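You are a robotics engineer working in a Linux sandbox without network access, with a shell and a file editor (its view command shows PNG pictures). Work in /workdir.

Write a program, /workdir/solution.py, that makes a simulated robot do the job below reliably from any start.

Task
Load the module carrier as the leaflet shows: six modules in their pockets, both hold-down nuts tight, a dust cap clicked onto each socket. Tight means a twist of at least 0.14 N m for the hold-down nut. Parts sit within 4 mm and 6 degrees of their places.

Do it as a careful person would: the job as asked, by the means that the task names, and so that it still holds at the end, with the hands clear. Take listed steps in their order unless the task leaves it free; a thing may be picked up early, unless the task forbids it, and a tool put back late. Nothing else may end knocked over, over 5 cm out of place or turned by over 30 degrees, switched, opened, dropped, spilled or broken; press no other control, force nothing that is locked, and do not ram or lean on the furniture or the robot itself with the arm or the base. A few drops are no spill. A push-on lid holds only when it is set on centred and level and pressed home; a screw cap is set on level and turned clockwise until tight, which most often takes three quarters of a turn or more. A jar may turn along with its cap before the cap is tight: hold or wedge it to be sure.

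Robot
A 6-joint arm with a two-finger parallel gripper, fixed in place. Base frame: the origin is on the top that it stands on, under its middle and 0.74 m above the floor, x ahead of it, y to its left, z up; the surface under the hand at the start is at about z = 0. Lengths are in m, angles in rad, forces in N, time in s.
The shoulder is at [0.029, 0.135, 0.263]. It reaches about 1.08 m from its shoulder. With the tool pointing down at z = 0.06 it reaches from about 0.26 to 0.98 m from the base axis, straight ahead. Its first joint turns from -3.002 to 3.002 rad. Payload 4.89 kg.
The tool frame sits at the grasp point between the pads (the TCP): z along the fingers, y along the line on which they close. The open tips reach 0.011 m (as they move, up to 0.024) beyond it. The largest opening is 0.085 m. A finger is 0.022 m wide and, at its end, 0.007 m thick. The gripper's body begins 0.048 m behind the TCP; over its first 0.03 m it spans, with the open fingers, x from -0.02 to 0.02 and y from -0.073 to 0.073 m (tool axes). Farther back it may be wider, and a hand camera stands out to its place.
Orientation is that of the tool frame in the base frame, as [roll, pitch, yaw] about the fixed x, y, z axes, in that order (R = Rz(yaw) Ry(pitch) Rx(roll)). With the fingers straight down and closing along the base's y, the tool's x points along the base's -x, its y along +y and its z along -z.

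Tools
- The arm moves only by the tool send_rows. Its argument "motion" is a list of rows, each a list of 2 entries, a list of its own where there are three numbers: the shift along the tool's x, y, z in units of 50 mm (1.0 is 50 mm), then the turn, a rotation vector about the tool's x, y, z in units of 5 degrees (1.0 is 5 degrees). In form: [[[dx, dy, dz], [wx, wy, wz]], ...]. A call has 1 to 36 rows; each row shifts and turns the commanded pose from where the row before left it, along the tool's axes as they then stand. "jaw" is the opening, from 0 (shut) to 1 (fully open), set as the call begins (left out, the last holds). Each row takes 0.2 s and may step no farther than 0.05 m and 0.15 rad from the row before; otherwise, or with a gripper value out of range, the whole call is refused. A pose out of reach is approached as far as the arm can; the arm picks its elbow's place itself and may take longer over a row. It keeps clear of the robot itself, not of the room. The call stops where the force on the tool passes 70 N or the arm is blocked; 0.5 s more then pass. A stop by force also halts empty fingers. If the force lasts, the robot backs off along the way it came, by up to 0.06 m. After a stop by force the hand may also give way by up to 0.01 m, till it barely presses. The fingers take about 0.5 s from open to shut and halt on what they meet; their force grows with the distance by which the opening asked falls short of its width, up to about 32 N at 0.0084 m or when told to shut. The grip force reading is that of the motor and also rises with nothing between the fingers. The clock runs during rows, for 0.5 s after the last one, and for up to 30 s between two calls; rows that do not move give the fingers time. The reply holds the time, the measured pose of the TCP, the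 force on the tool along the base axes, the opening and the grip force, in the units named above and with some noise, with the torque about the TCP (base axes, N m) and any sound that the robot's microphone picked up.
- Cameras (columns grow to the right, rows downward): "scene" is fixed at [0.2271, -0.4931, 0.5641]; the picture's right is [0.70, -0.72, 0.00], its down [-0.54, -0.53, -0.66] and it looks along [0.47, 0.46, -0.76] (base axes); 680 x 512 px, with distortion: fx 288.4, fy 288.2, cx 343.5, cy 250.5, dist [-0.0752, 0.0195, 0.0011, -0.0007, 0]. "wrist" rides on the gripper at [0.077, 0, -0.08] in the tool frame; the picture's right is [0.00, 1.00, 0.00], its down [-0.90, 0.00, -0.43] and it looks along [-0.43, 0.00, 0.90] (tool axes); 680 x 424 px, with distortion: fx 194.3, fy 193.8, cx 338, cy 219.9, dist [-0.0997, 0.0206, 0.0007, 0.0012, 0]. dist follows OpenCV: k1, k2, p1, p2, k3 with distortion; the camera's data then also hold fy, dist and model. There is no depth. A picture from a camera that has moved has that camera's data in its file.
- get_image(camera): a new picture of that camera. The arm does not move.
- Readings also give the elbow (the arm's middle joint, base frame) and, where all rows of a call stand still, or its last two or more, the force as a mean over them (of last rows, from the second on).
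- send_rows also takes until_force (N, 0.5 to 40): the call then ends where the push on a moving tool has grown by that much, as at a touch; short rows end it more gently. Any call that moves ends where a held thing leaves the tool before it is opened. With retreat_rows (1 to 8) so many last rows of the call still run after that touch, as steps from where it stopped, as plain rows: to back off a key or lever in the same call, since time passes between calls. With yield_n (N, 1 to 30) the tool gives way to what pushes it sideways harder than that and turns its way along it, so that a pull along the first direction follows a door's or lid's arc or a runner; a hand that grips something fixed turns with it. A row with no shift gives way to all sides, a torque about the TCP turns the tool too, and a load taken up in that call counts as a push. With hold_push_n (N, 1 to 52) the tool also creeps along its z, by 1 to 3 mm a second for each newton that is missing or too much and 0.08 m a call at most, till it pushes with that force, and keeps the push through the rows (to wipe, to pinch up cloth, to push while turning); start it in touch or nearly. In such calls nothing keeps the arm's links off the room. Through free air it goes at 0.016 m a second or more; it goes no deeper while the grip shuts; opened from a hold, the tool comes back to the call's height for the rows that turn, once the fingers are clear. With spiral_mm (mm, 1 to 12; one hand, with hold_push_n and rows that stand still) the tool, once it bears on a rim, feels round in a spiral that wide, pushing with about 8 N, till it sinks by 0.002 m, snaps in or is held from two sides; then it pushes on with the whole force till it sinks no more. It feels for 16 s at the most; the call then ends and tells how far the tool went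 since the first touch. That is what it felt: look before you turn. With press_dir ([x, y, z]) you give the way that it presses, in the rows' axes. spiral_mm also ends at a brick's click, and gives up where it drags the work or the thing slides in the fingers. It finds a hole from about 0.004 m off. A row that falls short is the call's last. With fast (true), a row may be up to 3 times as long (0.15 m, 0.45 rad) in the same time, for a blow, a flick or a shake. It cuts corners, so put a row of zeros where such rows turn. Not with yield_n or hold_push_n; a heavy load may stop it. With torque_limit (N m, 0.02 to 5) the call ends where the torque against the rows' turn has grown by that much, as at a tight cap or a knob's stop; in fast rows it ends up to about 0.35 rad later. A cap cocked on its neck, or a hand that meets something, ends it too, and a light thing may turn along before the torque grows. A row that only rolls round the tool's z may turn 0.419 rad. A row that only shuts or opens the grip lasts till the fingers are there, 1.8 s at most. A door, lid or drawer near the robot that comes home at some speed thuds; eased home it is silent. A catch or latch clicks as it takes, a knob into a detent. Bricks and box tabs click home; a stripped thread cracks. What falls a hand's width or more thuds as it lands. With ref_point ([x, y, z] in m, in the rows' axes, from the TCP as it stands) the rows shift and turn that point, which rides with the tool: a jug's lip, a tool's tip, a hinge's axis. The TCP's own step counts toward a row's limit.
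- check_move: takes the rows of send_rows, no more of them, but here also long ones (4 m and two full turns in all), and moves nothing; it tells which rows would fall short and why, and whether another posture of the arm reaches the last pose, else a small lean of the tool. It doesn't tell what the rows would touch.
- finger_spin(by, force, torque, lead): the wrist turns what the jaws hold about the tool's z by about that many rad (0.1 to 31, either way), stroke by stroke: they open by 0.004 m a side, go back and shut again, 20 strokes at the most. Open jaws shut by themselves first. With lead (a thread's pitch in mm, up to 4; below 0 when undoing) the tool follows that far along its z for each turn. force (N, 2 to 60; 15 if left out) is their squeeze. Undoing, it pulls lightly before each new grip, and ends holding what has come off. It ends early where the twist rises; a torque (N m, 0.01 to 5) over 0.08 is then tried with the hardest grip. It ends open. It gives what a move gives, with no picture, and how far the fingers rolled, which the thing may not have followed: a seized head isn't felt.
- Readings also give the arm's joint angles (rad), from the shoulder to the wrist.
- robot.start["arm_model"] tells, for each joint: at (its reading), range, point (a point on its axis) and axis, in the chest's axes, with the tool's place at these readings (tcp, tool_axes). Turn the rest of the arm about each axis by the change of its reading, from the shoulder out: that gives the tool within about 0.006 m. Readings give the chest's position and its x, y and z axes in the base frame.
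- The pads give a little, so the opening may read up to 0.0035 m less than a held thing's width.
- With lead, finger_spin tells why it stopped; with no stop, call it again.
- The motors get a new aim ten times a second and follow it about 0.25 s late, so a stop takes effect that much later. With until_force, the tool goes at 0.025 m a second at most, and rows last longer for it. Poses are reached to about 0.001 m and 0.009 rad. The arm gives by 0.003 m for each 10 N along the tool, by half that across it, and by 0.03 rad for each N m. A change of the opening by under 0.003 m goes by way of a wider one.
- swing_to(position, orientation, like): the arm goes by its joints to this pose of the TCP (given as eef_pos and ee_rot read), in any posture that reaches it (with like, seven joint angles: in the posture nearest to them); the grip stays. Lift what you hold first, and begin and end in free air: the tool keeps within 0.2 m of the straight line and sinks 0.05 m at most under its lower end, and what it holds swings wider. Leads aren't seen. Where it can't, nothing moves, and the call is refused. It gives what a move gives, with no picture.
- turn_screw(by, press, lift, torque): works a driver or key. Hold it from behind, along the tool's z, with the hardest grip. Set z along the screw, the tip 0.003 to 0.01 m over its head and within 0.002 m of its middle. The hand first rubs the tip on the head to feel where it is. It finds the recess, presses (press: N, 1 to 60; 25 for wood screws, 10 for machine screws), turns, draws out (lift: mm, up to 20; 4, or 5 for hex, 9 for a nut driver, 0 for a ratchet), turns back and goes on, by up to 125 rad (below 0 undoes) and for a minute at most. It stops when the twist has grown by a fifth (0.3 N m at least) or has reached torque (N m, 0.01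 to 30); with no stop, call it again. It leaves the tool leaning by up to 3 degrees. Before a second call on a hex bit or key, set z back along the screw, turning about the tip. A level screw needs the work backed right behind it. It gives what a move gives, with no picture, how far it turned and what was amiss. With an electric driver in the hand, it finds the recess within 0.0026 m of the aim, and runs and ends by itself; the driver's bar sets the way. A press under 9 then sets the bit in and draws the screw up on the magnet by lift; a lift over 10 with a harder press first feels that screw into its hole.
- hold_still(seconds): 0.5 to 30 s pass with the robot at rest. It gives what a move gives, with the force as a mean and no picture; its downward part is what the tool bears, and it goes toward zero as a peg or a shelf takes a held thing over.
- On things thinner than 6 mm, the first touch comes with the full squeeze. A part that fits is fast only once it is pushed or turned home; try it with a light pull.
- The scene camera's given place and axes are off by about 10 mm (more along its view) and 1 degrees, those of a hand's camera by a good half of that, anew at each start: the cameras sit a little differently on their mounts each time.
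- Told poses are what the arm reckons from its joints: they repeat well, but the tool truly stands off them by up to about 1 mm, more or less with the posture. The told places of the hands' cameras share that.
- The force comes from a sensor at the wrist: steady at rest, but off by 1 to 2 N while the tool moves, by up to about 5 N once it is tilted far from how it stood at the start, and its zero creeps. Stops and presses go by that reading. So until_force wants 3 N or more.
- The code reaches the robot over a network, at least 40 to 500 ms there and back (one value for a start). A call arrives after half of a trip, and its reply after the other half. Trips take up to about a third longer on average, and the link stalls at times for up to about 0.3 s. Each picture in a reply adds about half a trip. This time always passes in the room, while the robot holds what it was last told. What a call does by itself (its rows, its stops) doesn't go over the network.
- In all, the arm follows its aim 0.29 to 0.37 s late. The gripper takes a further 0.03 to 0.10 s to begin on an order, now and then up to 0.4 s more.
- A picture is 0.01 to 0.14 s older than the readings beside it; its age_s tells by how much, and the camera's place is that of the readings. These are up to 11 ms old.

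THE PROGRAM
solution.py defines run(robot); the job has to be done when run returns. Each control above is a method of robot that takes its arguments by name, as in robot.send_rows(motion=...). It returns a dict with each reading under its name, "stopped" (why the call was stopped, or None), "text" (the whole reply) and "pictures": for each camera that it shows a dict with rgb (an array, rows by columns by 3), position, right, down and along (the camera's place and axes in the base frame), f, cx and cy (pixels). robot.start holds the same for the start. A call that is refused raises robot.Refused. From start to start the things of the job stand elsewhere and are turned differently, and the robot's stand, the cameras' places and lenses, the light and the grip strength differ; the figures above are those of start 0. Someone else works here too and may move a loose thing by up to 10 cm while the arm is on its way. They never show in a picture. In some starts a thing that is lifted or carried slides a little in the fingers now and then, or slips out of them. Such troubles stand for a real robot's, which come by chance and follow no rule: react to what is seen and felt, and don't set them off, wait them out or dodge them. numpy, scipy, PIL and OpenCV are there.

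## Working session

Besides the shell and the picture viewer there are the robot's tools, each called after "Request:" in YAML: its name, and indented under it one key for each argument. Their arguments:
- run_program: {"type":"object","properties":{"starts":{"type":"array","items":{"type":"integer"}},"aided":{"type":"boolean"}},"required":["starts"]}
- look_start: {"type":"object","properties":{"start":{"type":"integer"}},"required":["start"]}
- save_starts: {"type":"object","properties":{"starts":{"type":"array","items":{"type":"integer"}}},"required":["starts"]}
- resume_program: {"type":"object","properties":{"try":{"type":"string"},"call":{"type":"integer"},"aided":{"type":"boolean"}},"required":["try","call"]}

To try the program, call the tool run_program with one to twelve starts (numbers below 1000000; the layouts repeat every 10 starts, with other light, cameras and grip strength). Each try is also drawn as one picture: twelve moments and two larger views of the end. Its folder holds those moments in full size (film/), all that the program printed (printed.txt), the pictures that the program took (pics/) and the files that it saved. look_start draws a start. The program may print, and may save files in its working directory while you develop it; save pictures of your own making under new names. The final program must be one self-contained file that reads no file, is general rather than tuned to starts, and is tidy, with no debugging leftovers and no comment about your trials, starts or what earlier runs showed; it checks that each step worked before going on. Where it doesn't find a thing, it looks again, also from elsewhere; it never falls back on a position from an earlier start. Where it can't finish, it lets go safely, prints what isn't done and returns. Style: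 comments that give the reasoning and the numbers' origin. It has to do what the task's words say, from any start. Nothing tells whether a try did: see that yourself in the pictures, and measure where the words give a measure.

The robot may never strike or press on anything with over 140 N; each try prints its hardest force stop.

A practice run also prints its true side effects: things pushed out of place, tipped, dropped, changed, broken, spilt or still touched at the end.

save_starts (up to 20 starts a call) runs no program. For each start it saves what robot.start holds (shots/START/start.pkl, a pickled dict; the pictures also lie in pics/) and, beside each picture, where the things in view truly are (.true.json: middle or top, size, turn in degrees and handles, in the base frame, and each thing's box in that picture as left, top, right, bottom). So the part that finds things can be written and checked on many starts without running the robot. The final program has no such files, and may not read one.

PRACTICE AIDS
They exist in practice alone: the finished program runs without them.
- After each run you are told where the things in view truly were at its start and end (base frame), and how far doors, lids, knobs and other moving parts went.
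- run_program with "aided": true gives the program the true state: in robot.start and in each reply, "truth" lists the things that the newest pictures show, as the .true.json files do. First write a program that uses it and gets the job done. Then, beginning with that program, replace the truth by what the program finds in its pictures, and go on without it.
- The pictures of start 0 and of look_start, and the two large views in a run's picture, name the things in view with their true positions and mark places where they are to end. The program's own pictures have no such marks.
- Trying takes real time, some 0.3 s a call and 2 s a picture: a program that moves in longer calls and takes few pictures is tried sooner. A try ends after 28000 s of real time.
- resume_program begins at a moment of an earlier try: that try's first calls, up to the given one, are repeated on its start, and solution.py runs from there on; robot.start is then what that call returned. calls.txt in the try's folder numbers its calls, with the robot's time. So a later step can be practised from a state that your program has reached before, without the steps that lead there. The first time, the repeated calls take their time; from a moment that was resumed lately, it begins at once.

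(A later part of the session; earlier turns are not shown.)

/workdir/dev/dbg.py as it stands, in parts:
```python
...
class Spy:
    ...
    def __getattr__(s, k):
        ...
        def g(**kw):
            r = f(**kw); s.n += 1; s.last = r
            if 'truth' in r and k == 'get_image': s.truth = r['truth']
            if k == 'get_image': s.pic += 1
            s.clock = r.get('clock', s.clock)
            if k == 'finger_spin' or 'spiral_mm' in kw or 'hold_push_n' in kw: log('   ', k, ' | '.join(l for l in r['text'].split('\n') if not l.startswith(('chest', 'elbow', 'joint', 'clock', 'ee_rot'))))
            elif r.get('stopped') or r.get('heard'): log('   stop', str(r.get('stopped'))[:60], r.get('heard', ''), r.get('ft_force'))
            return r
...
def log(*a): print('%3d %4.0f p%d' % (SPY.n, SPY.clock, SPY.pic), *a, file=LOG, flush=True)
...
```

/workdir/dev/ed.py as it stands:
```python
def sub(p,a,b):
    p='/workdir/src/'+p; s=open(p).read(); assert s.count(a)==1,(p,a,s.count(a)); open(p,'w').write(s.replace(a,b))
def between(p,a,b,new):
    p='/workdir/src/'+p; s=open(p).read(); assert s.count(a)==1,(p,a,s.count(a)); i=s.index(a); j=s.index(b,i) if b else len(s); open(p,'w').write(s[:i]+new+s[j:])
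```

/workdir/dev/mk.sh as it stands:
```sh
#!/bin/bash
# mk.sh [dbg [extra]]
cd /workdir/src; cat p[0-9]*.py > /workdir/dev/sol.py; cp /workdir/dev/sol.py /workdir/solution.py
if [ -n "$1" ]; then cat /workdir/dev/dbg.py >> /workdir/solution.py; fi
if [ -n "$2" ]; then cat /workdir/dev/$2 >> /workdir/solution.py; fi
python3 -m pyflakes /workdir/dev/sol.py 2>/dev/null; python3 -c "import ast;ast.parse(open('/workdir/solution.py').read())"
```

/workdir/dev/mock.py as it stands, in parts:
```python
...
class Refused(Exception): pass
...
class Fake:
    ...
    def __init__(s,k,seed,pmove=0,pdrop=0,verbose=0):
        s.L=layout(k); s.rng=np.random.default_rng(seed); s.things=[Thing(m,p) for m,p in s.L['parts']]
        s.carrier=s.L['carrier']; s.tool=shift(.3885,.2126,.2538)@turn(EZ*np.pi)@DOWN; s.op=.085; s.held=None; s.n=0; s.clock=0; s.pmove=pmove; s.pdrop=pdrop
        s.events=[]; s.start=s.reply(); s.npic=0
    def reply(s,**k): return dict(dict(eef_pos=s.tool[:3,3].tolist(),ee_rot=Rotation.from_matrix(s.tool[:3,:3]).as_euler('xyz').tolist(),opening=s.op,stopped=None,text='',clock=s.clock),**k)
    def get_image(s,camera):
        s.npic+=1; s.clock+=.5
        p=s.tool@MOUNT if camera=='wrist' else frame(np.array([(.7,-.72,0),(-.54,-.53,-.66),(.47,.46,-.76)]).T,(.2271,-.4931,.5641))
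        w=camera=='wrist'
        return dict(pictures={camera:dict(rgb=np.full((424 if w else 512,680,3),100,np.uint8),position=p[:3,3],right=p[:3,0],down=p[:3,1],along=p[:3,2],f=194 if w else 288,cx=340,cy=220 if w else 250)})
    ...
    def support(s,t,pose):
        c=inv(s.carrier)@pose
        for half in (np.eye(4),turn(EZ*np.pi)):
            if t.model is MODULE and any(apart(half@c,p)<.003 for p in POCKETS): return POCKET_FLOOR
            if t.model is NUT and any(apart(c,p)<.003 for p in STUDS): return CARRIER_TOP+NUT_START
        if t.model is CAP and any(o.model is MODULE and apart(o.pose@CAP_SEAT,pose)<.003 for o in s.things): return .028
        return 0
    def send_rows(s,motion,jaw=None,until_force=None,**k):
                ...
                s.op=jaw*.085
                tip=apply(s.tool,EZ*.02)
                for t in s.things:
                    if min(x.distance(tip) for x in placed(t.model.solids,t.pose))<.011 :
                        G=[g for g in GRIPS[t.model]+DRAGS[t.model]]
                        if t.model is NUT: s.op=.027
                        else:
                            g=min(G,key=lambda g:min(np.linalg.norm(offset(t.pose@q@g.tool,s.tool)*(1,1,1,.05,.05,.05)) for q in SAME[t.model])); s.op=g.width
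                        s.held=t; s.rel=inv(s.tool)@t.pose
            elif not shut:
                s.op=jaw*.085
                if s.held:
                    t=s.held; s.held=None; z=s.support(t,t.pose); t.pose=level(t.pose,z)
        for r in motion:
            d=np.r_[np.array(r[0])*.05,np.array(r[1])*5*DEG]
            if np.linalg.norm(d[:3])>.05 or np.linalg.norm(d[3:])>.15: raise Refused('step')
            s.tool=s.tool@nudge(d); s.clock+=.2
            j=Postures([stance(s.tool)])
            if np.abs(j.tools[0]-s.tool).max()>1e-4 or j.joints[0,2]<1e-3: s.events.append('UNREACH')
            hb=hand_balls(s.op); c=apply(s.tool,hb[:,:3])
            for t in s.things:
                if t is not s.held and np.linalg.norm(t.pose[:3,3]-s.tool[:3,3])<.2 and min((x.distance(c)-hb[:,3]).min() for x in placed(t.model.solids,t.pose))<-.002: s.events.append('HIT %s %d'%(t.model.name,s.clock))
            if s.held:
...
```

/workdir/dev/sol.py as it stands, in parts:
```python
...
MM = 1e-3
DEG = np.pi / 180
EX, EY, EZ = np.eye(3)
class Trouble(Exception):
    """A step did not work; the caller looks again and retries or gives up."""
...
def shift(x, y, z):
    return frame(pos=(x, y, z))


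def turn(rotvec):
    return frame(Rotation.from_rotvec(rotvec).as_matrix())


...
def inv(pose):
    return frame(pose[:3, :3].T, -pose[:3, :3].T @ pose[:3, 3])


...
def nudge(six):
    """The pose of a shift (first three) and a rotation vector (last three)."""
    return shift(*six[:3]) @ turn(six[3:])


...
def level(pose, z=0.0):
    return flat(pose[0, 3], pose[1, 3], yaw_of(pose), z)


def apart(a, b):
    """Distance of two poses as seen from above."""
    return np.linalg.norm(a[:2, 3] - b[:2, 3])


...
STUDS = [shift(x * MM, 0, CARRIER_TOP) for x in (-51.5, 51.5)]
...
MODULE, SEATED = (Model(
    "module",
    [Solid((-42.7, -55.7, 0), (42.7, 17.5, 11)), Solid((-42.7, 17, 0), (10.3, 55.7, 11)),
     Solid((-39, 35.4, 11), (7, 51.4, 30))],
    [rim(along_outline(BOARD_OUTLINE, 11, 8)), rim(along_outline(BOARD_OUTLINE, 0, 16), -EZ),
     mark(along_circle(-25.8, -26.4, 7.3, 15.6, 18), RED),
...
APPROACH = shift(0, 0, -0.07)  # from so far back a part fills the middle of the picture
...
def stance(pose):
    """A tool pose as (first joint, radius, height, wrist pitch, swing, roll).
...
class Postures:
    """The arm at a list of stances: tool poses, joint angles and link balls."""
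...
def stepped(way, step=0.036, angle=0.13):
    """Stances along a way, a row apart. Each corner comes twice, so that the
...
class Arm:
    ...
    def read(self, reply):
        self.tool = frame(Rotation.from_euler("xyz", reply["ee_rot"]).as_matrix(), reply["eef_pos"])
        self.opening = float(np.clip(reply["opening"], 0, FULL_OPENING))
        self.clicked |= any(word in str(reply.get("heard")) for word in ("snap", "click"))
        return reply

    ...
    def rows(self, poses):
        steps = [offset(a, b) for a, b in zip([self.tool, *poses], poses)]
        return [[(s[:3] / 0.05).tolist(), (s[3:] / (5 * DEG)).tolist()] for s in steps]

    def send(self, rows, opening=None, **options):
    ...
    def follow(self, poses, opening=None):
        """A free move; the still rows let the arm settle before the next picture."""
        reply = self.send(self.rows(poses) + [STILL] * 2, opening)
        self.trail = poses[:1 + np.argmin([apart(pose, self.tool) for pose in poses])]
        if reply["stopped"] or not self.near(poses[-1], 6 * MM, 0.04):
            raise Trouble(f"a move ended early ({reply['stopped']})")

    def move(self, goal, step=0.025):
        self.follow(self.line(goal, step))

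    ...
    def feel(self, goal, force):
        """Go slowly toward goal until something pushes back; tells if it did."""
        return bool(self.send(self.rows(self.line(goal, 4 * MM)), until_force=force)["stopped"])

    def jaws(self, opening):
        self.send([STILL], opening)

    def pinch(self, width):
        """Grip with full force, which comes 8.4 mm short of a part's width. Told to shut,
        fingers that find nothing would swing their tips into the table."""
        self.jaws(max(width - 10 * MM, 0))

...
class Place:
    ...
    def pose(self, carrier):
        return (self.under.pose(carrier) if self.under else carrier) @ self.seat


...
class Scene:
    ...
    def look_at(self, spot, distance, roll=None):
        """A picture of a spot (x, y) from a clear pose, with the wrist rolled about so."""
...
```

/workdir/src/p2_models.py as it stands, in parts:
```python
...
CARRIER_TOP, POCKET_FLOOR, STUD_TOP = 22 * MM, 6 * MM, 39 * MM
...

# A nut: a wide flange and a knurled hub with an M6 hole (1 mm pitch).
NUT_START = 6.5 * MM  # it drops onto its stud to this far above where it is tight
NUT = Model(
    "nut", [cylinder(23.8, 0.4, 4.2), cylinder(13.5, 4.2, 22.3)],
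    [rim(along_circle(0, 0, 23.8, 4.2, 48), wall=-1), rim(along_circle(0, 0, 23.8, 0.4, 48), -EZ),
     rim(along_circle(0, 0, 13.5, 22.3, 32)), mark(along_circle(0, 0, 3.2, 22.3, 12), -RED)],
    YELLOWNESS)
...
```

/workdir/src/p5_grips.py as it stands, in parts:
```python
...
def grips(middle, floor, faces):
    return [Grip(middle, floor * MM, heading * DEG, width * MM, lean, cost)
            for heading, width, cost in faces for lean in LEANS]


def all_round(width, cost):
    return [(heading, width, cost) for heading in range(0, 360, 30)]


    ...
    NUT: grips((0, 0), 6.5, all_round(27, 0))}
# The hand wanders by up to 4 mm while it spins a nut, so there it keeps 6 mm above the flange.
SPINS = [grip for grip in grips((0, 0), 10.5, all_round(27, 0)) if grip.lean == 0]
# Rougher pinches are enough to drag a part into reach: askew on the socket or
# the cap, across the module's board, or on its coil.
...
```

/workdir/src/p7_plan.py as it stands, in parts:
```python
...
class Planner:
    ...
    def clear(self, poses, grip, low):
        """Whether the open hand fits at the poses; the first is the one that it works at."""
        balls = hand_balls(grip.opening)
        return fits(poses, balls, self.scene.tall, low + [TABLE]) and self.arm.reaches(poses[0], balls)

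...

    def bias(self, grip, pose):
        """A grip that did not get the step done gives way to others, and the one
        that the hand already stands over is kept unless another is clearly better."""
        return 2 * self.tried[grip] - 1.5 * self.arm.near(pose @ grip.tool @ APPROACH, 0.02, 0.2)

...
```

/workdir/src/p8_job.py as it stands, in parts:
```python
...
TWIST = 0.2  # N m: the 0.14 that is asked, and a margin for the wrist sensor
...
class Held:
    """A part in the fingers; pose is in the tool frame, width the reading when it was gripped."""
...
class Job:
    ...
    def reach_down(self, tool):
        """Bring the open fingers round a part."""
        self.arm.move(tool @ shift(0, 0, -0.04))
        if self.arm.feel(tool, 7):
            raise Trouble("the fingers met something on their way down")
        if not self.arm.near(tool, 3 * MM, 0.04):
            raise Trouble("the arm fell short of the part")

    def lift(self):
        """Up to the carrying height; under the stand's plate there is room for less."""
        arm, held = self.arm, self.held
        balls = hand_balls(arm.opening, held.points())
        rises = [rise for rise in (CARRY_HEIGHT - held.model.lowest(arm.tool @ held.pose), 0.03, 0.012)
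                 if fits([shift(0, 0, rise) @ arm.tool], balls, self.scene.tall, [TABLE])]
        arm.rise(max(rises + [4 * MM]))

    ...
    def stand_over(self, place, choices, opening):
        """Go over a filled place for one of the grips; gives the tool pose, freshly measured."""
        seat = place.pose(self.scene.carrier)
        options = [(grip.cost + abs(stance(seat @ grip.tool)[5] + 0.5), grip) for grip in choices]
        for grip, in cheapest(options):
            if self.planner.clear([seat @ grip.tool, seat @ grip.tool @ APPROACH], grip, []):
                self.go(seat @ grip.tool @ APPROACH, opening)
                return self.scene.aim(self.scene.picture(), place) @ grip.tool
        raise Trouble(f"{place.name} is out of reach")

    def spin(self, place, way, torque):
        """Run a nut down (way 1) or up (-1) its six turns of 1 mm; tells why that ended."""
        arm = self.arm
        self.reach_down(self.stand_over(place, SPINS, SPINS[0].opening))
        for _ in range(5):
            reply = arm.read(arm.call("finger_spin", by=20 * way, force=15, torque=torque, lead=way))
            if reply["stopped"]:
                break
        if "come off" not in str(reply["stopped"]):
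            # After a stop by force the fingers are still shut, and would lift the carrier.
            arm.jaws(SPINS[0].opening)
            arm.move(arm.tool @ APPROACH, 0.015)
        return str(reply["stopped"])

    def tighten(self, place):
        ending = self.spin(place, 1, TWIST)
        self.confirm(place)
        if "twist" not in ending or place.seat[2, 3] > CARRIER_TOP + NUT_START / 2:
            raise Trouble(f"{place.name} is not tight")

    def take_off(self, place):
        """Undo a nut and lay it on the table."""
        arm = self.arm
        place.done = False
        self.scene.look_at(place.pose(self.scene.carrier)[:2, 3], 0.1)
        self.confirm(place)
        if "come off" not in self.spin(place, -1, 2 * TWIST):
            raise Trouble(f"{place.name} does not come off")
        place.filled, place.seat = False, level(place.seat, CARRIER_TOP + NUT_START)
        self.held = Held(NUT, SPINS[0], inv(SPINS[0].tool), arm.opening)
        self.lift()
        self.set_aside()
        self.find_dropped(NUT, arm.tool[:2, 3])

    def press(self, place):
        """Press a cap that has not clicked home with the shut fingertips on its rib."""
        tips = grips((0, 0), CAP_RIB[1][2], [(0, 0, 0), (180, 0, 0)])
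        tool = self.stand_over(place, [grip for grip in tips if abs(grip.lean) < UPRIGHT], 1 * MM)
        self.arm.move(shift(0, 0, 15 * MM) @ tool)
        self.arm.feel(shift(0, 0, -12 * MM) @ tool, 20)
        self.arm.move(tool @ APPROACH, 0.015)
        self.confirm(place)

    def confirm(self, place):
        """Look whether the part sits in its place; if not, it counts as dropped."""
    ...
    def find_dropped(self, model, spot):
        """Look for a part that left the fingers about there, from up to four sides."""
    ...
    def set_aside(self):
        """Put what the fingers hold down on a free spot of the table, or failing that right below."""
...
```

```bash
cd /workdir && cat runs/022_start66/printed.txt | cut -c1-400; cat runs/022_start66/solution.py | head -60; sed -n 140,160p runs/020_start66/log.txt | cut -c1-300; ls runs/020_start66/film runs/020_start66/pics | head -40; ls runs | grep 46
```

```text
start 560.3 [0.6356, 0.1789, 0.0606] [3.14, 0.002, -2.379] [-0.2, 0.8, 0.0] None None None [([0.673, 0.215, 0.02], -137.0, 0)]
spin 569.1 [0.6366, 0.18, 0.0605] [3.138, -0.002, 0.904] [-0.6, 0.6, -0.5] 3.002 None None [([0.673, 0.215, 0.02], -137.0, 0)]
spin 593.7 [0.6358, 0.1794, 0.0606] [3.136, -0.005, 2.093] [-0.1, 0.7, 0.6] 3.002 None None [([0.673, 0.215, 0.02], -137.0, 0)]
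spin 611.0 [0.6357, 0.1794, 0.0605] [3.133, -0.007, 1.185] [-0.7, 1.1, 0.4] 3.002 None None [([0.673, 0.215, 0.02], -137.0, 0)]
spin 635.0 [0.6353, 0.1794, 0.0602] [3.129, 0.002, 2.374] [0.7, 1.2, 0.0] 3.002 None None [([0.673, 0.215, 0.02], -137.0, 0)]
spin 652.8 [0.6353, 0.1792, 0.0598] [3.126, -0.005, 1.471] [0.4, 1.2, -0.4] 3.002 None None [([0.672, 0.215, 0.02], -137.0, 0)]
spin 677.6 [0.6372, 0.1773, 0.0561] [3.122, 0.026, 2.653] [0.1, 1.1, 0.2] 3.002 None None [([0.675, 0.213, 0.02], -137.0, 0), ([0.643, 0.059, 0.038], -100.0, 0)]
def show(r, tag):
    print(tag, r.get('clock'), r.get('eef_pos'), r.get('ee_rot'), r.get('ft_force'), r.get('fingers rolled'), r.get('stopped'), r.get('heard'),
      [(a['centre'], a['yaw'], a['tilt']) for a in r.get('truth', []) if 'carrier' in a['name'] or ('module' in a['name'] and (a['centre'][2] > .022 or a['tilt'] > 0))])
def run(robot):
    show(robot.start, 'start')
    for by in (3, 3, 3, 3, 3, 3):
        r = robot.finger_spin(by=by, force=15, torque=0.2, lead=1.0)
        r.update(robot.get_image(camera='wrist')); show(r, 'spin')
177  519 p55 tighten  
177  519 p55 step ======== nut 1 fastened False [3.0s]
178  519 p55 plan put nut (0.2759 -0.0789 0.0000 y0.0 t0.0) w27 lean15 h-30   
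180  526 p56 notice ccccccn [1.6s]
181  526 p56 plan put nut (0.2758 -0.0785 0.0000 y0.0 t0.0) w27 lean15 h-30   
186  535 p57 take held-nominal [ 0.7 -0.1  0.3 -0.1 -0.4  0. ] 0.87 op 0.0269 
188  540 p58 check_hold ['0.87', '0.98'] held-nominal [ 0.7 -0.1  0.3 -0.1 -0.4  0. ]  
188  540 p58 track_carrier (0.6734 0.2145 0.0001 y-136.5 t0.1) 0.99 
190  542 p59 check_hold ['0.99', '0.96'] held-nominal [ 0.7 -0.1  0.3 -0.1 -0.4  0. ]  
190  542 p59 track_carrier (0.6733 0.2143 0.0004 y-136.5 t0.1) 1.00 
192  546 p59    stop stopped in row 5: the force on the tool changed by as much a  [1.0, 1.0, 2.0]
192  546 p59 lower short 0.3 xy [-0.1  0.8  0.3  0.1  0.1  0.1] 
195  549 p60 track_carrier (0.6733 0.2142 0.0002 y-136.6 t0.1) 1.00 
195  549 p60 seated nut 2 True [-0.1  0.1  2.1 -0.  -0.   0. ] 0.95  
197  556 p61 track_carrier (0.6730 0.2142 0.0000 y-136.5 t0.0) 0.95 
200  626 p61     finger_spin eef_pos: [0.639, 0.1823, 0.0556] | ft_force: [0.5, 0.6, 0.1] | mean force: [0.38, 0.51, 0.31] | wrist_torque: [-0.09, 0.07, -0.03] | opening: 0.0408 | finger_force: 0.0 | fingers rolled: 19.024 | strokes: 7
201  690 p61     finger_spin eef_pos: [0.6384, 0.1823, 0.0521] | ft_force: [-0.3, 0.8, 0.5] | mean force: [-0.39, 1.11, 0.38] | wrist_torque: [-0.1, -0.07, -0.02] | opening: 0.0403 | finger_force: 0.1 | fingers rolled: 15.708 | strokes: 6
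202  720 p61     finger_spin eef_pos: [0.6404, 0.1838, 0.0544] | ft_force: [-6.1, -0.4, 2.4] | mean force: [-0.55, 1.56, 2.33] | wrist_torque: [-0.01, -0.15, -0.02] | opening: 0.0248 | finger_force: 36.9 | stops so far: 1, the hardest at 70 N | stopped: the force on the tool passed its limit at 70 N
204  722 p62 !! track_carrier the carrier does not show
206  725 p62    stop None thud [0.5, 1.4, 0.0]
206  725 p62 recover  
runs/020_start66/film:
00_0s.png
01_28s.png
02_78s.png
03_111s.png
04_141s.png
05_186s.png
06_234s.png
07_300s.png
08_427s.png
09_690s.png
10_851s.png
11_1040s.png

runs/020_start66/pics:
000_scene.json
000_scene.png
000_wrist.json
000_wrist.png
002_scene.json
002_scene.png
003_wrist.json
003_wrist.png
005_wrist.json
005_wrist.png
008_wrist.json
008_wrist.png
011_wrist.json
011_wrist.png
013_wrist.json
013_wrist.png
016_wrist.json
016_wrist.png
018_wrist.json
018_wrist.png
019_scene.json
019_scene.png
022_wrist.json
022_wrist.png
025_wrist.json
012_start46
013_start46
014_start46
015_start46
016_start46
```

```bash
cd /workdir && cp solution.py /tmp/plain.py && cat > solution.py <<'EOF'
import numpy as np
def show(robot, r, tag):
    t = robot.get_image(camera='wrist').get('truth', [])
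    t2 = robot.get_image(camera='scene').get('truth', [])
    t = {a['name']: a for a in t + t2}.values()
    print(tag, r.get('clock'), r.get('eef_pos'), r.get('ee_rot'), 'j', r.get('joint angles')[-1], r.get('ft_force'), r.get('wrist_torque'), r.get('opening'), r.get('stopped'), r.get('heard'),
      [(a['name'][:4], a['centre'], a['yaw'], a['tilt']) for a in t if 'carrier' in a['name'] or np.hypot(a['centre'][0]-.64, a['centre'][1]-.12) < .07])
def run(robot):
    r = robot.start
    show(robot, r, 'start')
    S = [[0,0,0],[0,0,0]]
    def roll(a, lead=0, **k):
        n = int(abs(a)/0.3)+1
        return robot.send_rows(motion=[[[0,0,lead*a/(2*np.pi)/n/50],[0,0,float(np.degrees(a/n)/5)]]]*n+[S], **k)
    j = r['joint angles'][-1]
    r = roll(0.3); d = r['joint angles'][-1] - j; print('sign', d)
    sg = np.sign(d)
    for k in range(9):
        j = r['joint angles'][-1]
        r = roll((-2.5*sg - j)*sg)
        r = robot.send_rows(motion=[S], jaw=0.022/0.085)
        r = roll(5.0, 1.0, torque_limit=0.2)
        show(robot, r, 'spun')
        stop = r['stopped']
        r = robot.send_rows(motion=[S], jaw=0.040/0.085)
        if stop: break
    show(robot, r, 'end')
EOF
```

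```text
(no output)
```

Request:
resume_program:
  try: "020_start66"
  call: 199
  aided: true

```text
start 66: the program ran to its end; ended at 653 s after 53 calls; force stops 0; side effects: none; picture: runs/024_start66/film.png
truly, at the start (base frame, m): module carrier middle [0.675, 0.214, 0.02], turned -137.0 degrees; tested control module middle [0.574, 0.502, 0.015], turned -33.0 degrees; tested control module middle [0.834, 0.677, 0.015], turned -75.0 degrees; tested control module middle [0.889, 0.378, 0.015], turned -160.0 degrees; tested control module middle [0.975, 0.524, 0.015], turned 149.0 degrees; tested control module middle [0.53, 0.014, 0.015], turned -131.0 degrees; tested control module middle [0.442, -0.185, 0.015], turned 44.0 degrees; dust cap middle [0.455, 0.352, 0.011], turned -60.0 degrees; dust cap middle [0.387, 0.183, 0.011], turned 65.0 degrees; dust cap middle [0.334, 0.275, 0.011], turned -74.0 degrees; dust cap middle [0.288, 0.123, 0.011], turned -144.0 degrees; dust cap middle [0.443, 0.082, 0.011], turned 120.0 degrees; dust cap middle [0.325, 0.072, 0.011], turned 82.0 degrees; hold-down nut middle [0.406, 0.035, 0.011], turned 41.0 degrees; hold-down nut middle [0.276, -0.078, 0.011], turned -28.0 degrees; leaflet middle [0.862, 0.042, 0.133], turned -135.0 degrees
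truly, at the end (base frame, m): module carrier middle [0.673, 0.214, 0.02], turned -137.0 degrees; tested control module middle [0.791, 0.238, 0.021], turned -136.0 degrees; tested control module middle [0.703, 0.33, 0.021], turned 43.0 degrees; tested control module middle [0.554, 0.189, 0.021], turned 44.0 degrees; tested control module middle [0.629, 0.261, 0.021], turned 43.0 degrees; tested control module middle [0.717, 0.168, 0.021], turned -136.0 degrees; tested control module middle [0.641, 0.097, 0.021], turned -137.0 degrees; dust cap middle [0.455, 0.352, 0.011], turned -60.0 degrees; dust cap middle [0.387, 0.183, 0.011], turned 65.0 degrees; dust cap middle [0.334, 0.275, 0.011], turned -74.0 degrees; dust cap middle [0.288, 0.123, 0.011], turned -144.0 degrees; dust cap middle [0.443, 0.082, 0.011], turned 120.0 degrees; dust cap middle [0.325, 0.072, 0.011], turned 82.0 degrees; hold-down nut middle [0.71, 0.25, 0.034], turned -66.0 degrees; hold-down nut middle [0.636, 0.179, 0.034], turned -131.0 degrees; leaflet middle [0.862, 0.042, 0.133], turned -135.0 degrees
, 0.215, 0.02], -137.0, 0), ('test', [0.641, 0.097, 0.021], -137.0, 0), ('hold', [0.636, 0.179, 0.04], -134.0, 0)]
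sign 0.30000000000000004
spun 569.9 [0.6362, 0.1789, 0.0601] [3.14, -0.004, 0.717] j 2.499 [3.4, 2.9, 0.4] [-0.06, -0.15, 0.02] 0.0264 None None [('modu', [0.673, 0.215, 0.02], -137.0, 0), ('test', [0.641, 0.097, 0.021], -137.0, 0), ('hold', [0.636, 0.179, 0.039], -61.0, 0)]
spun 582.6 [0.6354, 0.1783, 0.0601] [-3.142, -0.002, 0.717] j 2.499 [0.5, 0.7, 0.6] [-0.11, 0.04, -0.06] 0.0248 None None [('modu', [0.673, 0.214, 0.02], -137.0, 0), ('test', [0.641, 0.097, 0.021], -137.0, 0), ('hold', [0.636, 0.179, 0.039], 18.0, 0)]
spun 594.9 [0.6361, 0.1788, 0.0606] [3.14, -0.004, 0.718] j 2.501 [3.8, 2.7, 0.6] [-0.11, -0.08, 0.02] 0.0269 None None [('modu', [0.673, 0.214, 0.02], -137.0, 0), ('test', [0.641, 0.097, 0.021], -137.0, 0), ('hold', [0.636, 0.179, 0.038], 92.0, 0)]
spun 606.5 [0.6359, 0.1788, 0.0598] [-3.141, -0.004, 0.726] j 2.492 [4.7, 3.2, 0.4] [-0.12, -0.05, 0.03] 0.0264 None None [('modu', [0.673, 0.214, 0.02], -137.0, 0), ('test', [0.641, 0.097, 0.021], -137.0, 0), ('hold', [0.636, 0.179, 0.037], 165.0, 0)]
spun 618.1 [0.6356, 0.1787, 0.0604] [3.141, -0.002, 0.715] j 2.503 [-0.2, 2.1, 0.4] [-0.13, 0.0, -0.01] 0.0253 None None [('modu', [0.673, 0.214, 0.02], -137.0, 0), ('test', [0.641, 0.097, 0.021], -137.0, 0), ('hold', [0.636, 0.179, 0.036], -117.0, 0)]
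spun 629.4 [0.6357, 0.1789, 0.06] [3.14, -0.004, 0.721] j 2.498 [4.8, 2.7, 0.0] [-0.11, -0.06, 0.01] 0.0269 None None [('modu', [0.673, 0.214, 0.02], -137.0, 0), ('test', [0.641, 0.097, 0.021], -137.0, 0), ('hold', [0.636, 0.179, 0.035], -43.0, 0)]
spun 641.0 [0.6357, 0.1789, 0.0603] [3.14, -0.004, 0.718] j 2.499 [3.2, 2.4, -0.1] [-0.03, -0.14, 0.01] 0.0264 None None [('modu', [0.673, 0.214, 0.02], -137.0, 0), ('test', [0.641, 0.097, 0.021], -137.0, 0), ('hold', [0.636, 0.179, 0.035], 30.0, 0)]
spun 651.2 [0.6365, 0.1788, 0.0602] [-3.14, 0.002, 2.814] j 0.405 [-0.4, 2.1, 0.5] [-0.15, -0.12, -0.25] 0.0248 stopped in row 12: the torque grew by the amount asked; the commanded pose is now the measured one None [('modu', [0.673, 0.214, 0.02], -137.0, 0), ('test', [0.641, 0.097, 0.021], -137.0, 0), ('hold', [0.636, 0.179, 0.034], -131.0, 0)]
end 652.5 [0.6365, 0.1788, 0.0602] [-3.14, 0.002, 2.835] j 0.384 [0.0, 1.2, -0.1] [-0.14, -0.01, -0.01] 0.0403 None None [('modu', [0.673, 0.214, 0.02], -137.0, 0), ('test', [0.641, 0.097, 0.021], -137.0, 0), ('hold', [0.636, 0.179, 0.034], -131.0, 0)]
```

```bash
cd /workdir && tail -8 runs/024_start66/calls.txt; cat > solution.py <<'EOF'
import numpy as np
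def show(robot, r, tag):
    t = robot.get_image(camera='wrist').get('truth', [])
    print(tag, r.get('eef_pos'), 'j', r.get('joint angles')[-1], r.get('ft_force'), r.get('wrist_torque')[2], r.get('opening'), r.get('finger_force'), str(r.get('stopped'))[:30], r.get('heard'),
      [(a['name'][:4], a['yaw']) for a in t if 'carrier' in a['name'] or np.hypot(a['centre'][0]-.636, a['centre'][1]-.179) < .02])
def run(robot):
    r = robot.start
    S = [[0,0,0],[0,0,0]]
    def roll(a, step=0.14, **k):
        n = int(abs(a)/step)+1
        return robot.send_rows(motion=[[[0,0,0],[0,0,float(np.degrees(a/n)/5)]]]*n+[S]*2, **k)
    def grip(): return robot.send_rows(motion=[S], jaw=0.017/0.085)
    def loose(): return robot.send_rows(motion=[S], jaw=0.04/0.085)
    show(robot, grip(), 'grip')
    for k in range(2):
        show(robot, roll(1.0, torque_limit=0.2), 'again'); show(robot, loose(), 'open'); grip()
    for k in range(8):
        show(robot, roll(-0.15), 'back')
    loose(); grip()
    for k in range(16):
        show(robot, roll(0.15), 'on')
    show(robot, loose(), 'open')
EOF
```

```text
245 647.1 s send_rows
246 648.3 s send_rows
247 651.2 s send_rows
248 651.2 s get_image
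249 651.3 s get_image
250 652.5 s send_rows
251 652.5 s get_image
252 652.8 s get_image
```

Request:
resume_program:
  try: "024_start66"
  call: 250
  aided: true

```text
start 66: the program ran to its end; ended at 706 s after 64 calls; force stops 0; side effects: none; picture: runs/025_start66/film.png
truly, at the start (base frame, m): module carrier middle [0.675, 0.214, 0.02], turned -137.0 degrees; tested control module middle [0.574, 0.502, 0.015], turned -33.0 degrees; tested control module middle [0.834, 0.677, 0.015], turned -75.0 degrees; tested control module middle [0.889, 0.378, 0.015], turned -160.0 degrees; tested control module middle [0.975, 0.524, 0.015], turned 149.0 degrees; tested control module middle [0.53, 0.014, 0.015], turned -131.0 degrees; tested control module middle [0.442, -0.185, 0.015], turned 44.0 degrees; dust cap middle [0.455, 0.352, 0.011], turned -60.0 degrees; dust cap middle [0.387, 0.183, 0.011], turned 65.0 degrees; dust cap middle [0.334, 0.275, 0.011], turned -74.0 degrees; dust cap middle [0.288, 0.123, 0.011], turned -144.0 degrees; dust cap middle [0.443, 0.082, 0.011], turned 120.0 degrees; dust cap middle [0.325, 0.072, 0.011], turned 82.0 degrees; hold-down nut middle [0.406, 0.035, 0.011], turned 41.0 degrees; hold-down nut middle [0.276, -0.078, 0.011], turned -28.0 degrees; leaflet middle [0.862, 0.042, 0.133], turned -135.0 degrees
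truly, at the end (base frame, m): module carrier middle [0.673, 0.214, 0.02], turned -137.0 degrees; tested control module middle [0.791, 0.238, 0.021], turned -136.0 degrees; tested control module middle [0.703, 0.33, 0.021], turned 43.0 degrees; tested control module middle [0.554, 0.189, 0.021], turned 43.0 degrees; tested control module middle [0.628, 0.26, 0.021], turned 43.0 degrees; tested control module middle [0.716, 0.167, 0.021], turned -136.0 degrees; tested control module middle [0.64, 0.096, 0.021], turned -137.0 degrees; dust cap middle [0.455, 0.352, 0.011], turned -60.0 degrees; dust cap middle [0.387, 0.183, 0.011], turned 65.0 degrees; dust cap middle [0.334, 0.275, 0.011], turned -74.0 degrees; dust cap middle [0.288, 0.123, 0.011], turned -144.0 degrees; dust cap middle [0.443, 0.082, 0.011], turned 120.0 degrees; dust cap middle [0.325, 0.072, 0.011], turned 82.0 degrees; hold-down nut middle [0.71, 0.25, 0.034], turned -67.0 degrees; hold-down nut middle [0.635, 0.179, 0.034], turned -134.0 degrees; leaflet middle [0.862, 0.042, 0.133], turned -135.0 degrees
modu', -137.0), ('hold', -99.0)]
back [0.6366, 0.1793, 0.0609] j -0.295 [-0.8, 1.4, -0.3] -0.04 0.0248 36.2 None None [('modu', -137.0), ('hold', -91.0)]
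back [0.6365, 0.1793, 0.0609] j -0.449 [-1.5, 4.1, 0.1] -0.04 0.0248 36.0 None None [('modu', -137.0), ('hold', -82.0)]
back [0.6362, 0.1795, 0.0609] j -0.6 [-0.9, 4.9, 0.0] -0.04 0.0248 35.9 None None [('modu', -137.0), ('hold', -73.0)]
back [0.6361, 0.1796, 0.0609] j -0.744 [-1.3, 4.0, -0.2] -0.06 0.0248 35.4 None None [('modu', -137.0), ('hold', -65.0)]
on [0.6358, 0.179, 0.0608] j -0.599 [-0.7, 3.5, -0.3] 0.0 0.0248 36.3 None None [('modu', -137.0), ('hold', -74.0)]
on [0.6359, 0.1789, 0.0608] j -0.452 [-1.5, 3.7, 0.3] 0.0 0.0248 36.6 None None [('modu', -137.0), ('hold', -82.0)]
on [0.6359, 0.1788, 0.0608] j -0.3 [-0.6, 3.9, 0.2] 0.02 0.0248 35.9 None None [('modu', -137.0), ('hold', -91.0)]
on [0.6359, 0.1788, 0.0608] j -0.148 [-1.1, 3.5, -0.1] 0.01 0.0248 36.4 None None [('modu', -137.0), ('hold', -99.0)]
on [0.6359, 0.1788, 0.0607] j 0.003 [0.1, 1.4, 0.3] 0.03 0.0248 36.7 None None [('modu', -137.0), ('hold', -108.0)]
on [0.6359, 0.1787, 0.0607] j 0.147 [0.5, 0.9, -0.1] 0.11 0.0248 36.3 None None [('modu', -137.0), ('hold', -116.0)]
on [0.6359, 0.1787, 0.0607] j 0.297 [-0.2, -0.2, 0.3] 0.18 0.0248 36.1 None None [('modu', -137.0), ('hold', -125.0)]
on [0.6359, 0.1786, 0.0607] j 0.443 [0.0, 0.6, -0.4] 0.22 0.0248 36.3 None None [('modu', -137.0), ('hold', -133.0)]
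on [0.6358, 0.1786, 0.0606] j 0.588 [-0.9, 0.8, 0.3] 0.59 0.0259 37.0 None None [('modu', -137.0), ('hold', -134.0)]
on [0.6359, 0.1786, 0.0606] j 0.744 [-0.7, 0.7, -0.1] 0.42 0.0269 36.5 None None [('modu', -137.0), ('hold', -134.0)]
on [0.636, 0.1786, 0.0606] j 0.897 [-3.6, -0.6, 1.0] 0.25 0.0269 36.6 None None [('modu', -137.0), ('hold', -134.0)]
on [0.6361, 0.1783, 0.0606] j 1.052 [-0.8, 0.8, 0.3] 0.14 0.0264 36.8 None None [('modu', -137.0), ('hold', -134.0)]
on [0.6359, 0.1784, 0.0605] j 1.206 [-3.6, -0.8, 0.4] 0.05 0.0253 36.3 None None [('modu', -137.0), ('hold', -134.0)]
on [0.636, 0.178, 0.0604] j 1.339 [-3.0, -4.5, 1.0] 0.49 0.0256 36.6 None None [('modu', -137.0), ('hold', -134.0)]
on [0.6357, 0.1782, 0.0603] j 1.489 [-3.9, -1.1, 1.0] 0.49 0.0269 36.9 None None [('modu', -137.0), ('hold', -134.0)]
on [0.6356, 0.1786, 0.0602] j 1.646 [-3.3, -0.1, 1.0] 0.34 0.0269 37.2 None None [('modu', -137.0), ('hold', -134.0)]
open [0.6365, 0.179, 0.06] j 1.656 [-0.9, 1.1, -0.3] -0.02 0.04 0.0 None None [('modu', -137.0), ('hold', -134.0)]
```

```bash
cd /workdir && head -10 runs/025_start66/printed.txt
```

```text
grip [0.6366, 0.1789, 0.0606] j 0.386 [-0.2, 1.1, -0.1] -0.02 0.0253 36.7 None None [('modu', -137.0), ('hold', -131.0)]
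again [0.6367, 0.1788, 0.0605] j 0.435 [-0.1, 1.5, 0.4] -0.24 0.0253 36.4 stopped in row 3: the torque g None [('modu', -137.0), ('hold', -132.0)]
open [0.6367, 0.1789, 0.0605] j 0.422 [0.1, 1.2, -0.7] -0.01 0.04 0.2 None None [('modu', -137.0), ('hold', -132.0)]
again [0.6366, 0.1788, 0.0606] j 0.475 [-0.5, 1.5, -0.4] -0.25 0.0253 36.8 stopped in row 3: the torque g None [('modu', -137.0), ('hold', -134.0)]
open [0.6367, 0.1787, 0.0606] j 0.456 [-0.4, 1.6, -0.3] -0.02 0.04 0.0 None None [('modu', -137.0), ('hold', -134.0)]
back [0.6366, 0.1788, 0.0608] j 0.309 [0.6, 1.6, -0.4] -0.22 0.0248 36.6 None None [('modu', -137.0), ('hold', -125.0)]
back [0.6366, 0.1789, 0.0608] j 0.161 [0.2, 1.8, 0.1] -0.16 0.0248 35.9 None None [('modu', -137.0), ('hold', -117.0)]
back [0.6366, 0.179, 0.0609] j 0.005 [0.0, 1.7, 0.1] -0.07 0.0248 36.5 None None [('modu', -137.0), ('hold', -108.0)]
back [0.6366, 0.1792, 0.0609] j -0.143 [0.1, 1.8, -0.3] -0.05 0.0248 36.3 None None [('modu', -137.0), ('hold', -99.0)]
back [0.6366, 0.1793, 0.0609] j -0.295 [-0.8, 1.4, -0.3] -0.04 0.0248 36.2 None None [('modu', -137.0), ('hold', -91.0)]
```

```bash
cd /workdir && cp -r src /tmp/src_before_ownspin && cat dev/ed.py && cat > /tmp/e.py <<'EOF'
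import sys; sys.path.insert(0,'/workdir/dev')
from ed import *
sub('p5_grips.py', '''# The hand wanders by up to 4 mm while it spins a nut, so there it keeps 6 mm above the flange.
SPINS = [grip for grip in grips((0, 0), 10.5, all_round(27, 0)) if grip.lean == 0]
''', '''# A nut's height on its thread is seen to 2 mm, so the tips that spin it keep 4 mm above its flange.
SPINS = [grip for grip in grips((0, 0), 8.5, all_round(27, 0)) if grip.lean == 0]
STROKE = 4.4  # the roll that fits into the rows of one call, which then has one zero for its torque
''')
sub('p2_models.py', '''# A nut: a wide flange and a knurled hub with an M6 hole (1 mm pitch).
NUT_START = 6.5 * MM  # it drops onto its stud to this far above where it is tight
''', '''# A nut: a wide flange and a knurled hub with an M6 hole.
LEAD = 1 * MM / (2 * np.pi)  # its travel for each rad
NUT_START = 6.5 * MM  # it drops onto its stud to this far above where it is tight
''')
sub('p7_plan.py', '''    def bias(self, grip, pose):''', '''    def room_to_roll(self, tool, grip, way):
        """How far, up to half a stroke, the hand can roll one way (1 or -1) about its own axis."""
        angles = way * np.linspace(0.2, STROKE / 2, 11)
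        free = itertools.takewhile(lambda angle: self.clear([tool @ turn(EZ * angle)], grip, []), angles)
        return [0, *free][-1]

    def bias(self, grip, pose):''')
sub('p8_job.py', "abs(stance(seat @ grip.tool)[5] + 0.5), grip)", "abs(stance(seat @ grip.tool)[5]), grip)")
between('p8_job.py', '    def spin(self, place, way, torque):', '    def press(self, place):', '''    def spin(self, place, way, torque):
        """Turn a nut down (way 1) or up (-1) stroke by stroke, for nine turns at most: its thread
        has under seven. Tells whether the twist rose to torque, and did so again in a fresh grip."""
        arm, grip = self.arm, SPINS[0]
        tool = self.stand_over(place, SPINS, grip.opening)
        back, ahead = (self.planner.room_to_roll(tool, grip, side) for side in (-way, way))
        span = abs(ahead - back)
        if span < 0.5:
            raise Trouble(f"there is no room to turn {place.name}")
        self.reach_down(tool)

        def sweep(roll, turned):
            """Poses up to that roll, at the height that the nut has by then."""
            height = place.seat[2, 3] - CARRIER_TOP
            rise = np.clip(height - way * turned * LEAD, 0, NUT_START) - height
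            return Postures(stepped([stance(arm.tool), stance(tool) + (0, 0, rise, 0, 0, roll)])[1:]).tools

        stops = 0
        for turned in np.arange(0, 18 * np.pi, span):
            arm.follow(sweep(back, turned))
            arm.pinch(grip.width)
            gripped = arm.opening > grip.width - 4.5 * MM
            ending = gripped and arm.send(arm.rows(sweep(ahead, turned + span)), torque_limit=torque)["stopped"]
            arm.jaws(grip.opening)
            if not gripped or (ending and "torque" not in ending):
                raise Trouble(f"{place.name} did not turn ({ending or 'no grip'})")
            stops = stops + 1 if ending else 0
            if stops == 2:
                return True
        return False

    def tighten(self, place):
        tight = self.spin(place, 1, TWIST)
        self.arm.move(self.arm.tool @ APPROACH, 0.015)
        self.confirm(place)
        if not tight or place.seat[2, 3] > CARRIER_TOP + NUT_START / 2:
            raise Trouble(f"{place.name} is not tight")

    def take_off(self, place):
        """Undo a nut and lay it on the table."""
        arm, grip = self.arm, SPINS[0]
        place.done = False
        self.scene.look_at(place.pose(self.scene.carrier)[:2, 3], 0.1)
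        self.confirm(place)
        self.spin(place, -1, 2 * TWIST)
        arm.pinch(grip.width)
        if arm.feel(shift(0, 0, place.mouth) @ arm.tool, 3):
            raise Trouble(f"{place.name} does not come off")
        self.held = Held(NUT, grip, inv(grip.tool), arm.opening)
        self.lift()
        place.filled, place.seat = False, level(place.seat, CARRIER_TOP + NUT_START)
        self.set_aside()
        self.find_dropped(NUT, arm.tool[:2, 3])

''')
EOF
python3 /tmp/e.py && dev/mk.sh && grep -n "def press" -B3 -A3 src/p8_job.py | head -20; awk 'length>110' solution.py
```

```text
def sub(p,a,b):
    p='/workdir/src/'+p; s=open(p).read(); assert s.count(a)==1,(p,a,s.count(a)); open(p,'w').write(s.replace(a,b))
def between(p,a,b,new):
    p='/workdir/src/'+p; s=open(p).read(); assert s.count(a)==1,(p,a,s.count(a)); i=s.index(a); j=s.index(b,i) if b else len(s); open(p,'w').write(s[:i]+new+s[j:])
262-        self.set_aside()
263-        self.find_dropped(NUT, arm.tool[:2, 3])
264-
265:    def press(self, place):
266-        """Press a cap that has not clicked home with the shut fingertips on its rib."""
267-        tips = grips((0, 0), CAP_RIB[1][2], [(0, 0, 0), (180, 0, 0)])
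268-        tool = self.stand_over(place, [grip for grip in tips if abs(grip.lean) < UPRIGHT], 1 * MM)
            ending = gripped and arm.send(arm.rows(sweep(ahead, turned + span)), torque_limit=torque)["stopped"]
```

```bash
cd /workdir && cat > /tmp/e.py <<'EOF'
import sys; sys.path.insert(0,'/workdir/dev')
from ed import *
between('p8_job.py', '            gripped = arm.opening > grip.width', '            stops = stops + 1', '''            if arm.opening < grip.width - 4.5 * MM:
                raise Trouble(f"the fingers missed {place.name}")
            ending = arm.send(arm.rows(sweep(ahead, turned + span)), torque_limit=torque)["stopped"]
            arm.jaws(grip.opening)
            if ending and "torque" not in ending:
                raise Trouble(f"{place.name} did not turn: {ending}")
''')
sub('p8_job.py', "place.mouth) @ arm.tool, 3):", "place.mouth) @ arm.tool, 4):")
s=open('/workdir/dev/mock.py').read()
s=s.replace('''        for r in motion:
            d=np.r_''','''        if 'torque_limit' in k:
            assert len(motion)<36 or True
            t=s.held; assert t.model is NUT
            for r in motion:
                d=np.r_[np.array(r[0])*.05,np.array(r[1])*5*DEG]
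                if np.linalg.norm(d[:3])>.05 or np.linalg.norm(d[3:])>.15: raise Refused('step')
                s.tool=s.tool@nudge(d); s.clock+=.2
                z=min(t.pose[2,3]-d[5]*LEAD,CARRIER_TOP+NUT_START); t.pose=level(t.pose,max(z,CARRIER_TOP+.0003)); s.rel=inv(s.tool)@t.pose
                if z<CARRIER_TOP+.0003:
                    if s.rng.random()<POP/2:
                        m=[o for o in s.things if o.model is MODULE][s.rng.integers(6)]; m.pose=s.free(m,m.pose,.1); s.events.append('POP')
                    return s.reply(stopped='the torque grew')
            s.events.append('stroke%d'%len(motion))
            return s.reply()
        for r in motion:
            d=np.r_''')
s=s.replace("if t.model is NUT and any(apart(c,p)<.003 for p in STUDS): return CARRIER_TOP+NUT_START","if t.model is NUT and any(apart(c,p)<.003 for p in STUDS): return min(CARRIER_TOP+NUT_START,pose[2,3]) if s.threaded is t else CARRIER_TOP+NUT_START")
s=s.replace("s.events=[];","s.events=[]; s.threaded=None;").replace("t=s.held; assert t.model is NUT","t=s.threaded=s.held; assert t.model is NUT")
s=s.replace("s.held=t; s.rel=inv(s.tool)@t.pose\n            elif","s.held=t; s.rel=inv(s.tool)@t.pose; s.threaded=t if t.pose[2,3]>.02 else None\n            elif")
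open('/workdir/dev/mock.py','w').write(s)
s=open('/workdir/dev/dbg.py').read()
s=s.replace("if k == 'finger_spin' or","if 'torque_limit' in kw: log('    stroke', len(kw['motion']), r['eef_pos'], r['ft_force'], r['wrist_torque'][2], 'j', r['joint angles'][-1], r['opening'], str(r['stopped'])[:40], r.get('heard', ''))\n            elif k == 'finger_spin' or")
open('/workdir/dev/dbg.py','w').write(s)
EOF
python3 /tmp/e.py && dev/mk.sh && awk 'length>110' solution.py; nproc; cd dev; for k in 0 1 2 3 4 5 6 7 8; do (timeout 500 python3 mock.py 0 0 $k > /tmp/m$k.txt 2>&1 &) ; done; sleep 150; cat /tmp/m[0-8].txt
```

```text
2
The carrier is loaded.
## 0 0 14 clock 829 pics 91 cpu 43 put:m-30 stroke35
The carrier is loaded.
## 1 1 14 clock 816 pics 91 cpu 45 put:m-15 put:m22 stroke35
The carrier is loaded.
## 2 2 14 clock 830 pics 90 cpu 48 put:m15 put:m30 stroke35 put:c15
The carrier is loaded.
## 3 3 14 clock 856 pics 92 cpu 62 put:m22 park:m22 put:m-8 stroke35 put:c-8
The carrier is loaded.
## 4 4 14 clock 836 pics 95 cpu 51 put:m8 put:m-8 put:m22 stroke35 put:n15 put:c-8
The carrier is loaded.
## 5 5 14 clock 900 pics 108 cpu 61 put:m8 put:m-15 put:m-22 stroke35 put:c8 put:c-8 put:c-15
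The carrier is loaded.
## 6 6 14 clock 901 pics 108 cpu 89 put:m-8 park:m38 drag:m30 put:m-30 stroke35 put:n15 put:c8
The carrier is loaded.
## 7 7 14 clock 875 pics 95 cpu 64 put:m-8 put:m8 put:m15 park:m60 stroke35 put:c-8 put:c8
The carrier is loaded.
## 8 8 14 clock 818 pics 90 cpu 64 put:m22 stroke35 put:n8
```

```bash
cd /workdir && dev/mk.sh dbg
```

```text
(no output)
```

Request:
run_program:
  starts: [76,71]

```text
start 76: the program ran to its end; ended at 920 s after 395 calls; force stops 0; side effects: none; picture: runs/026_start76/film.png
truly, at the start (base frame, m): module carrier middle [0.675, 0.214, 0.02], turned -137.0 degrees; tested control module middle [0.574, 0.502, 0.015], turned -33.0 degrees; tested control module middle [0.834, 0.677, 0.015], turned -75.0 degrees; tested control module middle [0.889, 0.378, 0.015], turned -160.0 degrees; tested control module middle [0.975, 0.524, 0.015], turned 149.0 degrees; tested control module middle [0.53, 0.014, 0.015], turned -131.0 degrees; tested control module middle [0.442, -0.185, 0.015], turned 44.0 degrees; dust cap middle [0.455, 0.352, 0.011], turned -60.0 degrees; dust cap middle [0.387, 0.183, 0.011], turned 65.0 degrees; dust cap middle [0.334, 0.275, 0.011], turned -74.0 degrees; dust cap middle [0.288, 0.123, 0.011], turned -144.0 degrees; dust cap middle [0.443, 0.082, 0.011], turned 120.0 degrees; dust cap middle [0.325, 0.072, 0.011], turned 82.0 degrees; hold-down nut middle [0.406, 0.035, 0.011], turned 41.0 degrees; hold-down nut middle [0.276, -0.078, 0.011], turned -28.0 degrees; leaflet middle [0.862, 0.042, 0.133], turned -135.0 degrees
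truly, at the end (base frame, m): module carrier middle [0.673, 0.214, 0.02], turned -137.0 degrees; tested control module middle [0.791, 0.238, 0.021], turned -137.0 degrees; tested control module middle [0.705, 0.331, 0.021], turned 43.0 degrees; tested control module middle [0.554, 0.189, 0.021], turned 43.0 degrees; tested control module middle [0.629, 0.261, 0.021], turned 43.0 degrees; tested control module middle [0.717, 0.167, 0.021], turned -137.0 degrees; tested control module middle [0.64, 0.097, 0.021], turned -137.0 degrees; dust cap middle [0.833, 0.217, 0.039], turned -137.0 degrees; dust cap middle [0.682, 0.076, 0.039], turned 44.0 degrees; dust cap middle [0.512, 0.211, 0.039], turned -137.0 degrees; dust cap middle [0.663, 0.353, 0.039], turned -137.0 degrees; dust cap middle [0.759, 0.146, 0.039], turned 43.0 degrees; dust cap middle [0.587, 0.282, 0.039], turned -137.0 degrees; hold-down nut middle [0.711, 0.25, 0.034], turned -115.0 degrees; hold-down nut middle [0.635, 0.179, 0.034], turned -121.0 degrees; leaflet middle [0.862, 0.042, 0.133], turned -135.0 degrees
The carrier is loaded.

start 71: the program ran to its end; ended at 1043 s after 398 calls; force stops 0; side effects: none; picture: runs/026_start71/film.png
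truly, at the start (base frame, m): module carrier middle [0.537, -0.05, 0.02], turned -45.0 degrees; tested control module middle [0.246, -0.02, 0.015], turned -52.0 degrees; tested control module middle [0.178, 0.233, 0.015], turned -81.0 degrees; tested control module middle [0.303, 0.139, 0.015], turned 96.0 degrees; tested control module middle [0.427, 0.272, 0.015], turned 88.0 degrees; tested control module middle [0.697, -0.255, 0.015], turned -141.0 degrees; tested control module middle [0.877, -0.215, 0.015], turned -166.0 degrees; dust cap middle [0.784, -0.155, 0.011], turned -116.0 degrees; dust cap middle [0.594, -0.314, 0.011], turned 54.0 degrees; dust cap middle [0.759, -0.431, 0.011], turned -117.0 degrees; dust cap middle [0.884, -0.373, 0.011], turned -116.0 degrees; dust cap middle [0.433, -0.246, 0.011], turned -59.0 degrees; dust cap middle [0.702, -0.41, 0.011], turned -143.0 degrees; hold-down nut middle [0.695, -0.512, 0.011], turned 120.0 degrees; hold-down nut middle [0.611, -0.473, 0.011], turned 14.0 degrees
truly, at the end (base frame, m): module carrier middle [0.535, -0.049, 0.02], turned -45.0 degrees; tested control module middle [0.49, -0.095, 0.021], turned 135.0 degrees; tested control module middle [0.563, -0.168, 0.021], turned 135.0 degrees; tested control module middle [0.417, -0.022, 0.021], turned 135.0 degrees; tested control module middle [0.506, 0.068, 0.021], turned -45.0 degrees; tested control module middle [0.58, -0.004, 0.021], turned -45.0 degrees; tested control module middle [0.652, -0.077, 0.021], turned -45.0 degrees; dust cap middle [0.599, 0.038, 0.039], turned -45.0 degrees; dust cap middle [0.672, -0.035, 0.039], turned 135.0 degrees; dust cap middle [0.47, -0.137, 0.039], turned 135.0 degrees; dust cap middle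 [0.397, -0.064, 0.039], turned 135.0 degrees; dust cap middle [0.526, 0.111, 0.039], turned 135.0 degrees; dust cap middle [0.544, -0.21, 0.039], turned -45.0 degrees; hold-down nut middle [0.572, -0.086, 0.034], turned 24.0 degrees; hold-down nut middle [0.499, -0.013, 0.034], turned -107.0 degrees; leaflet middle [0.754, 0.134, 0.133], turned -45.0 degrees
cap 4: a move ended early (stopped in row 1: the held thing left the tool; the commanded pose is now the measured one)
The carrier is loaded.
```

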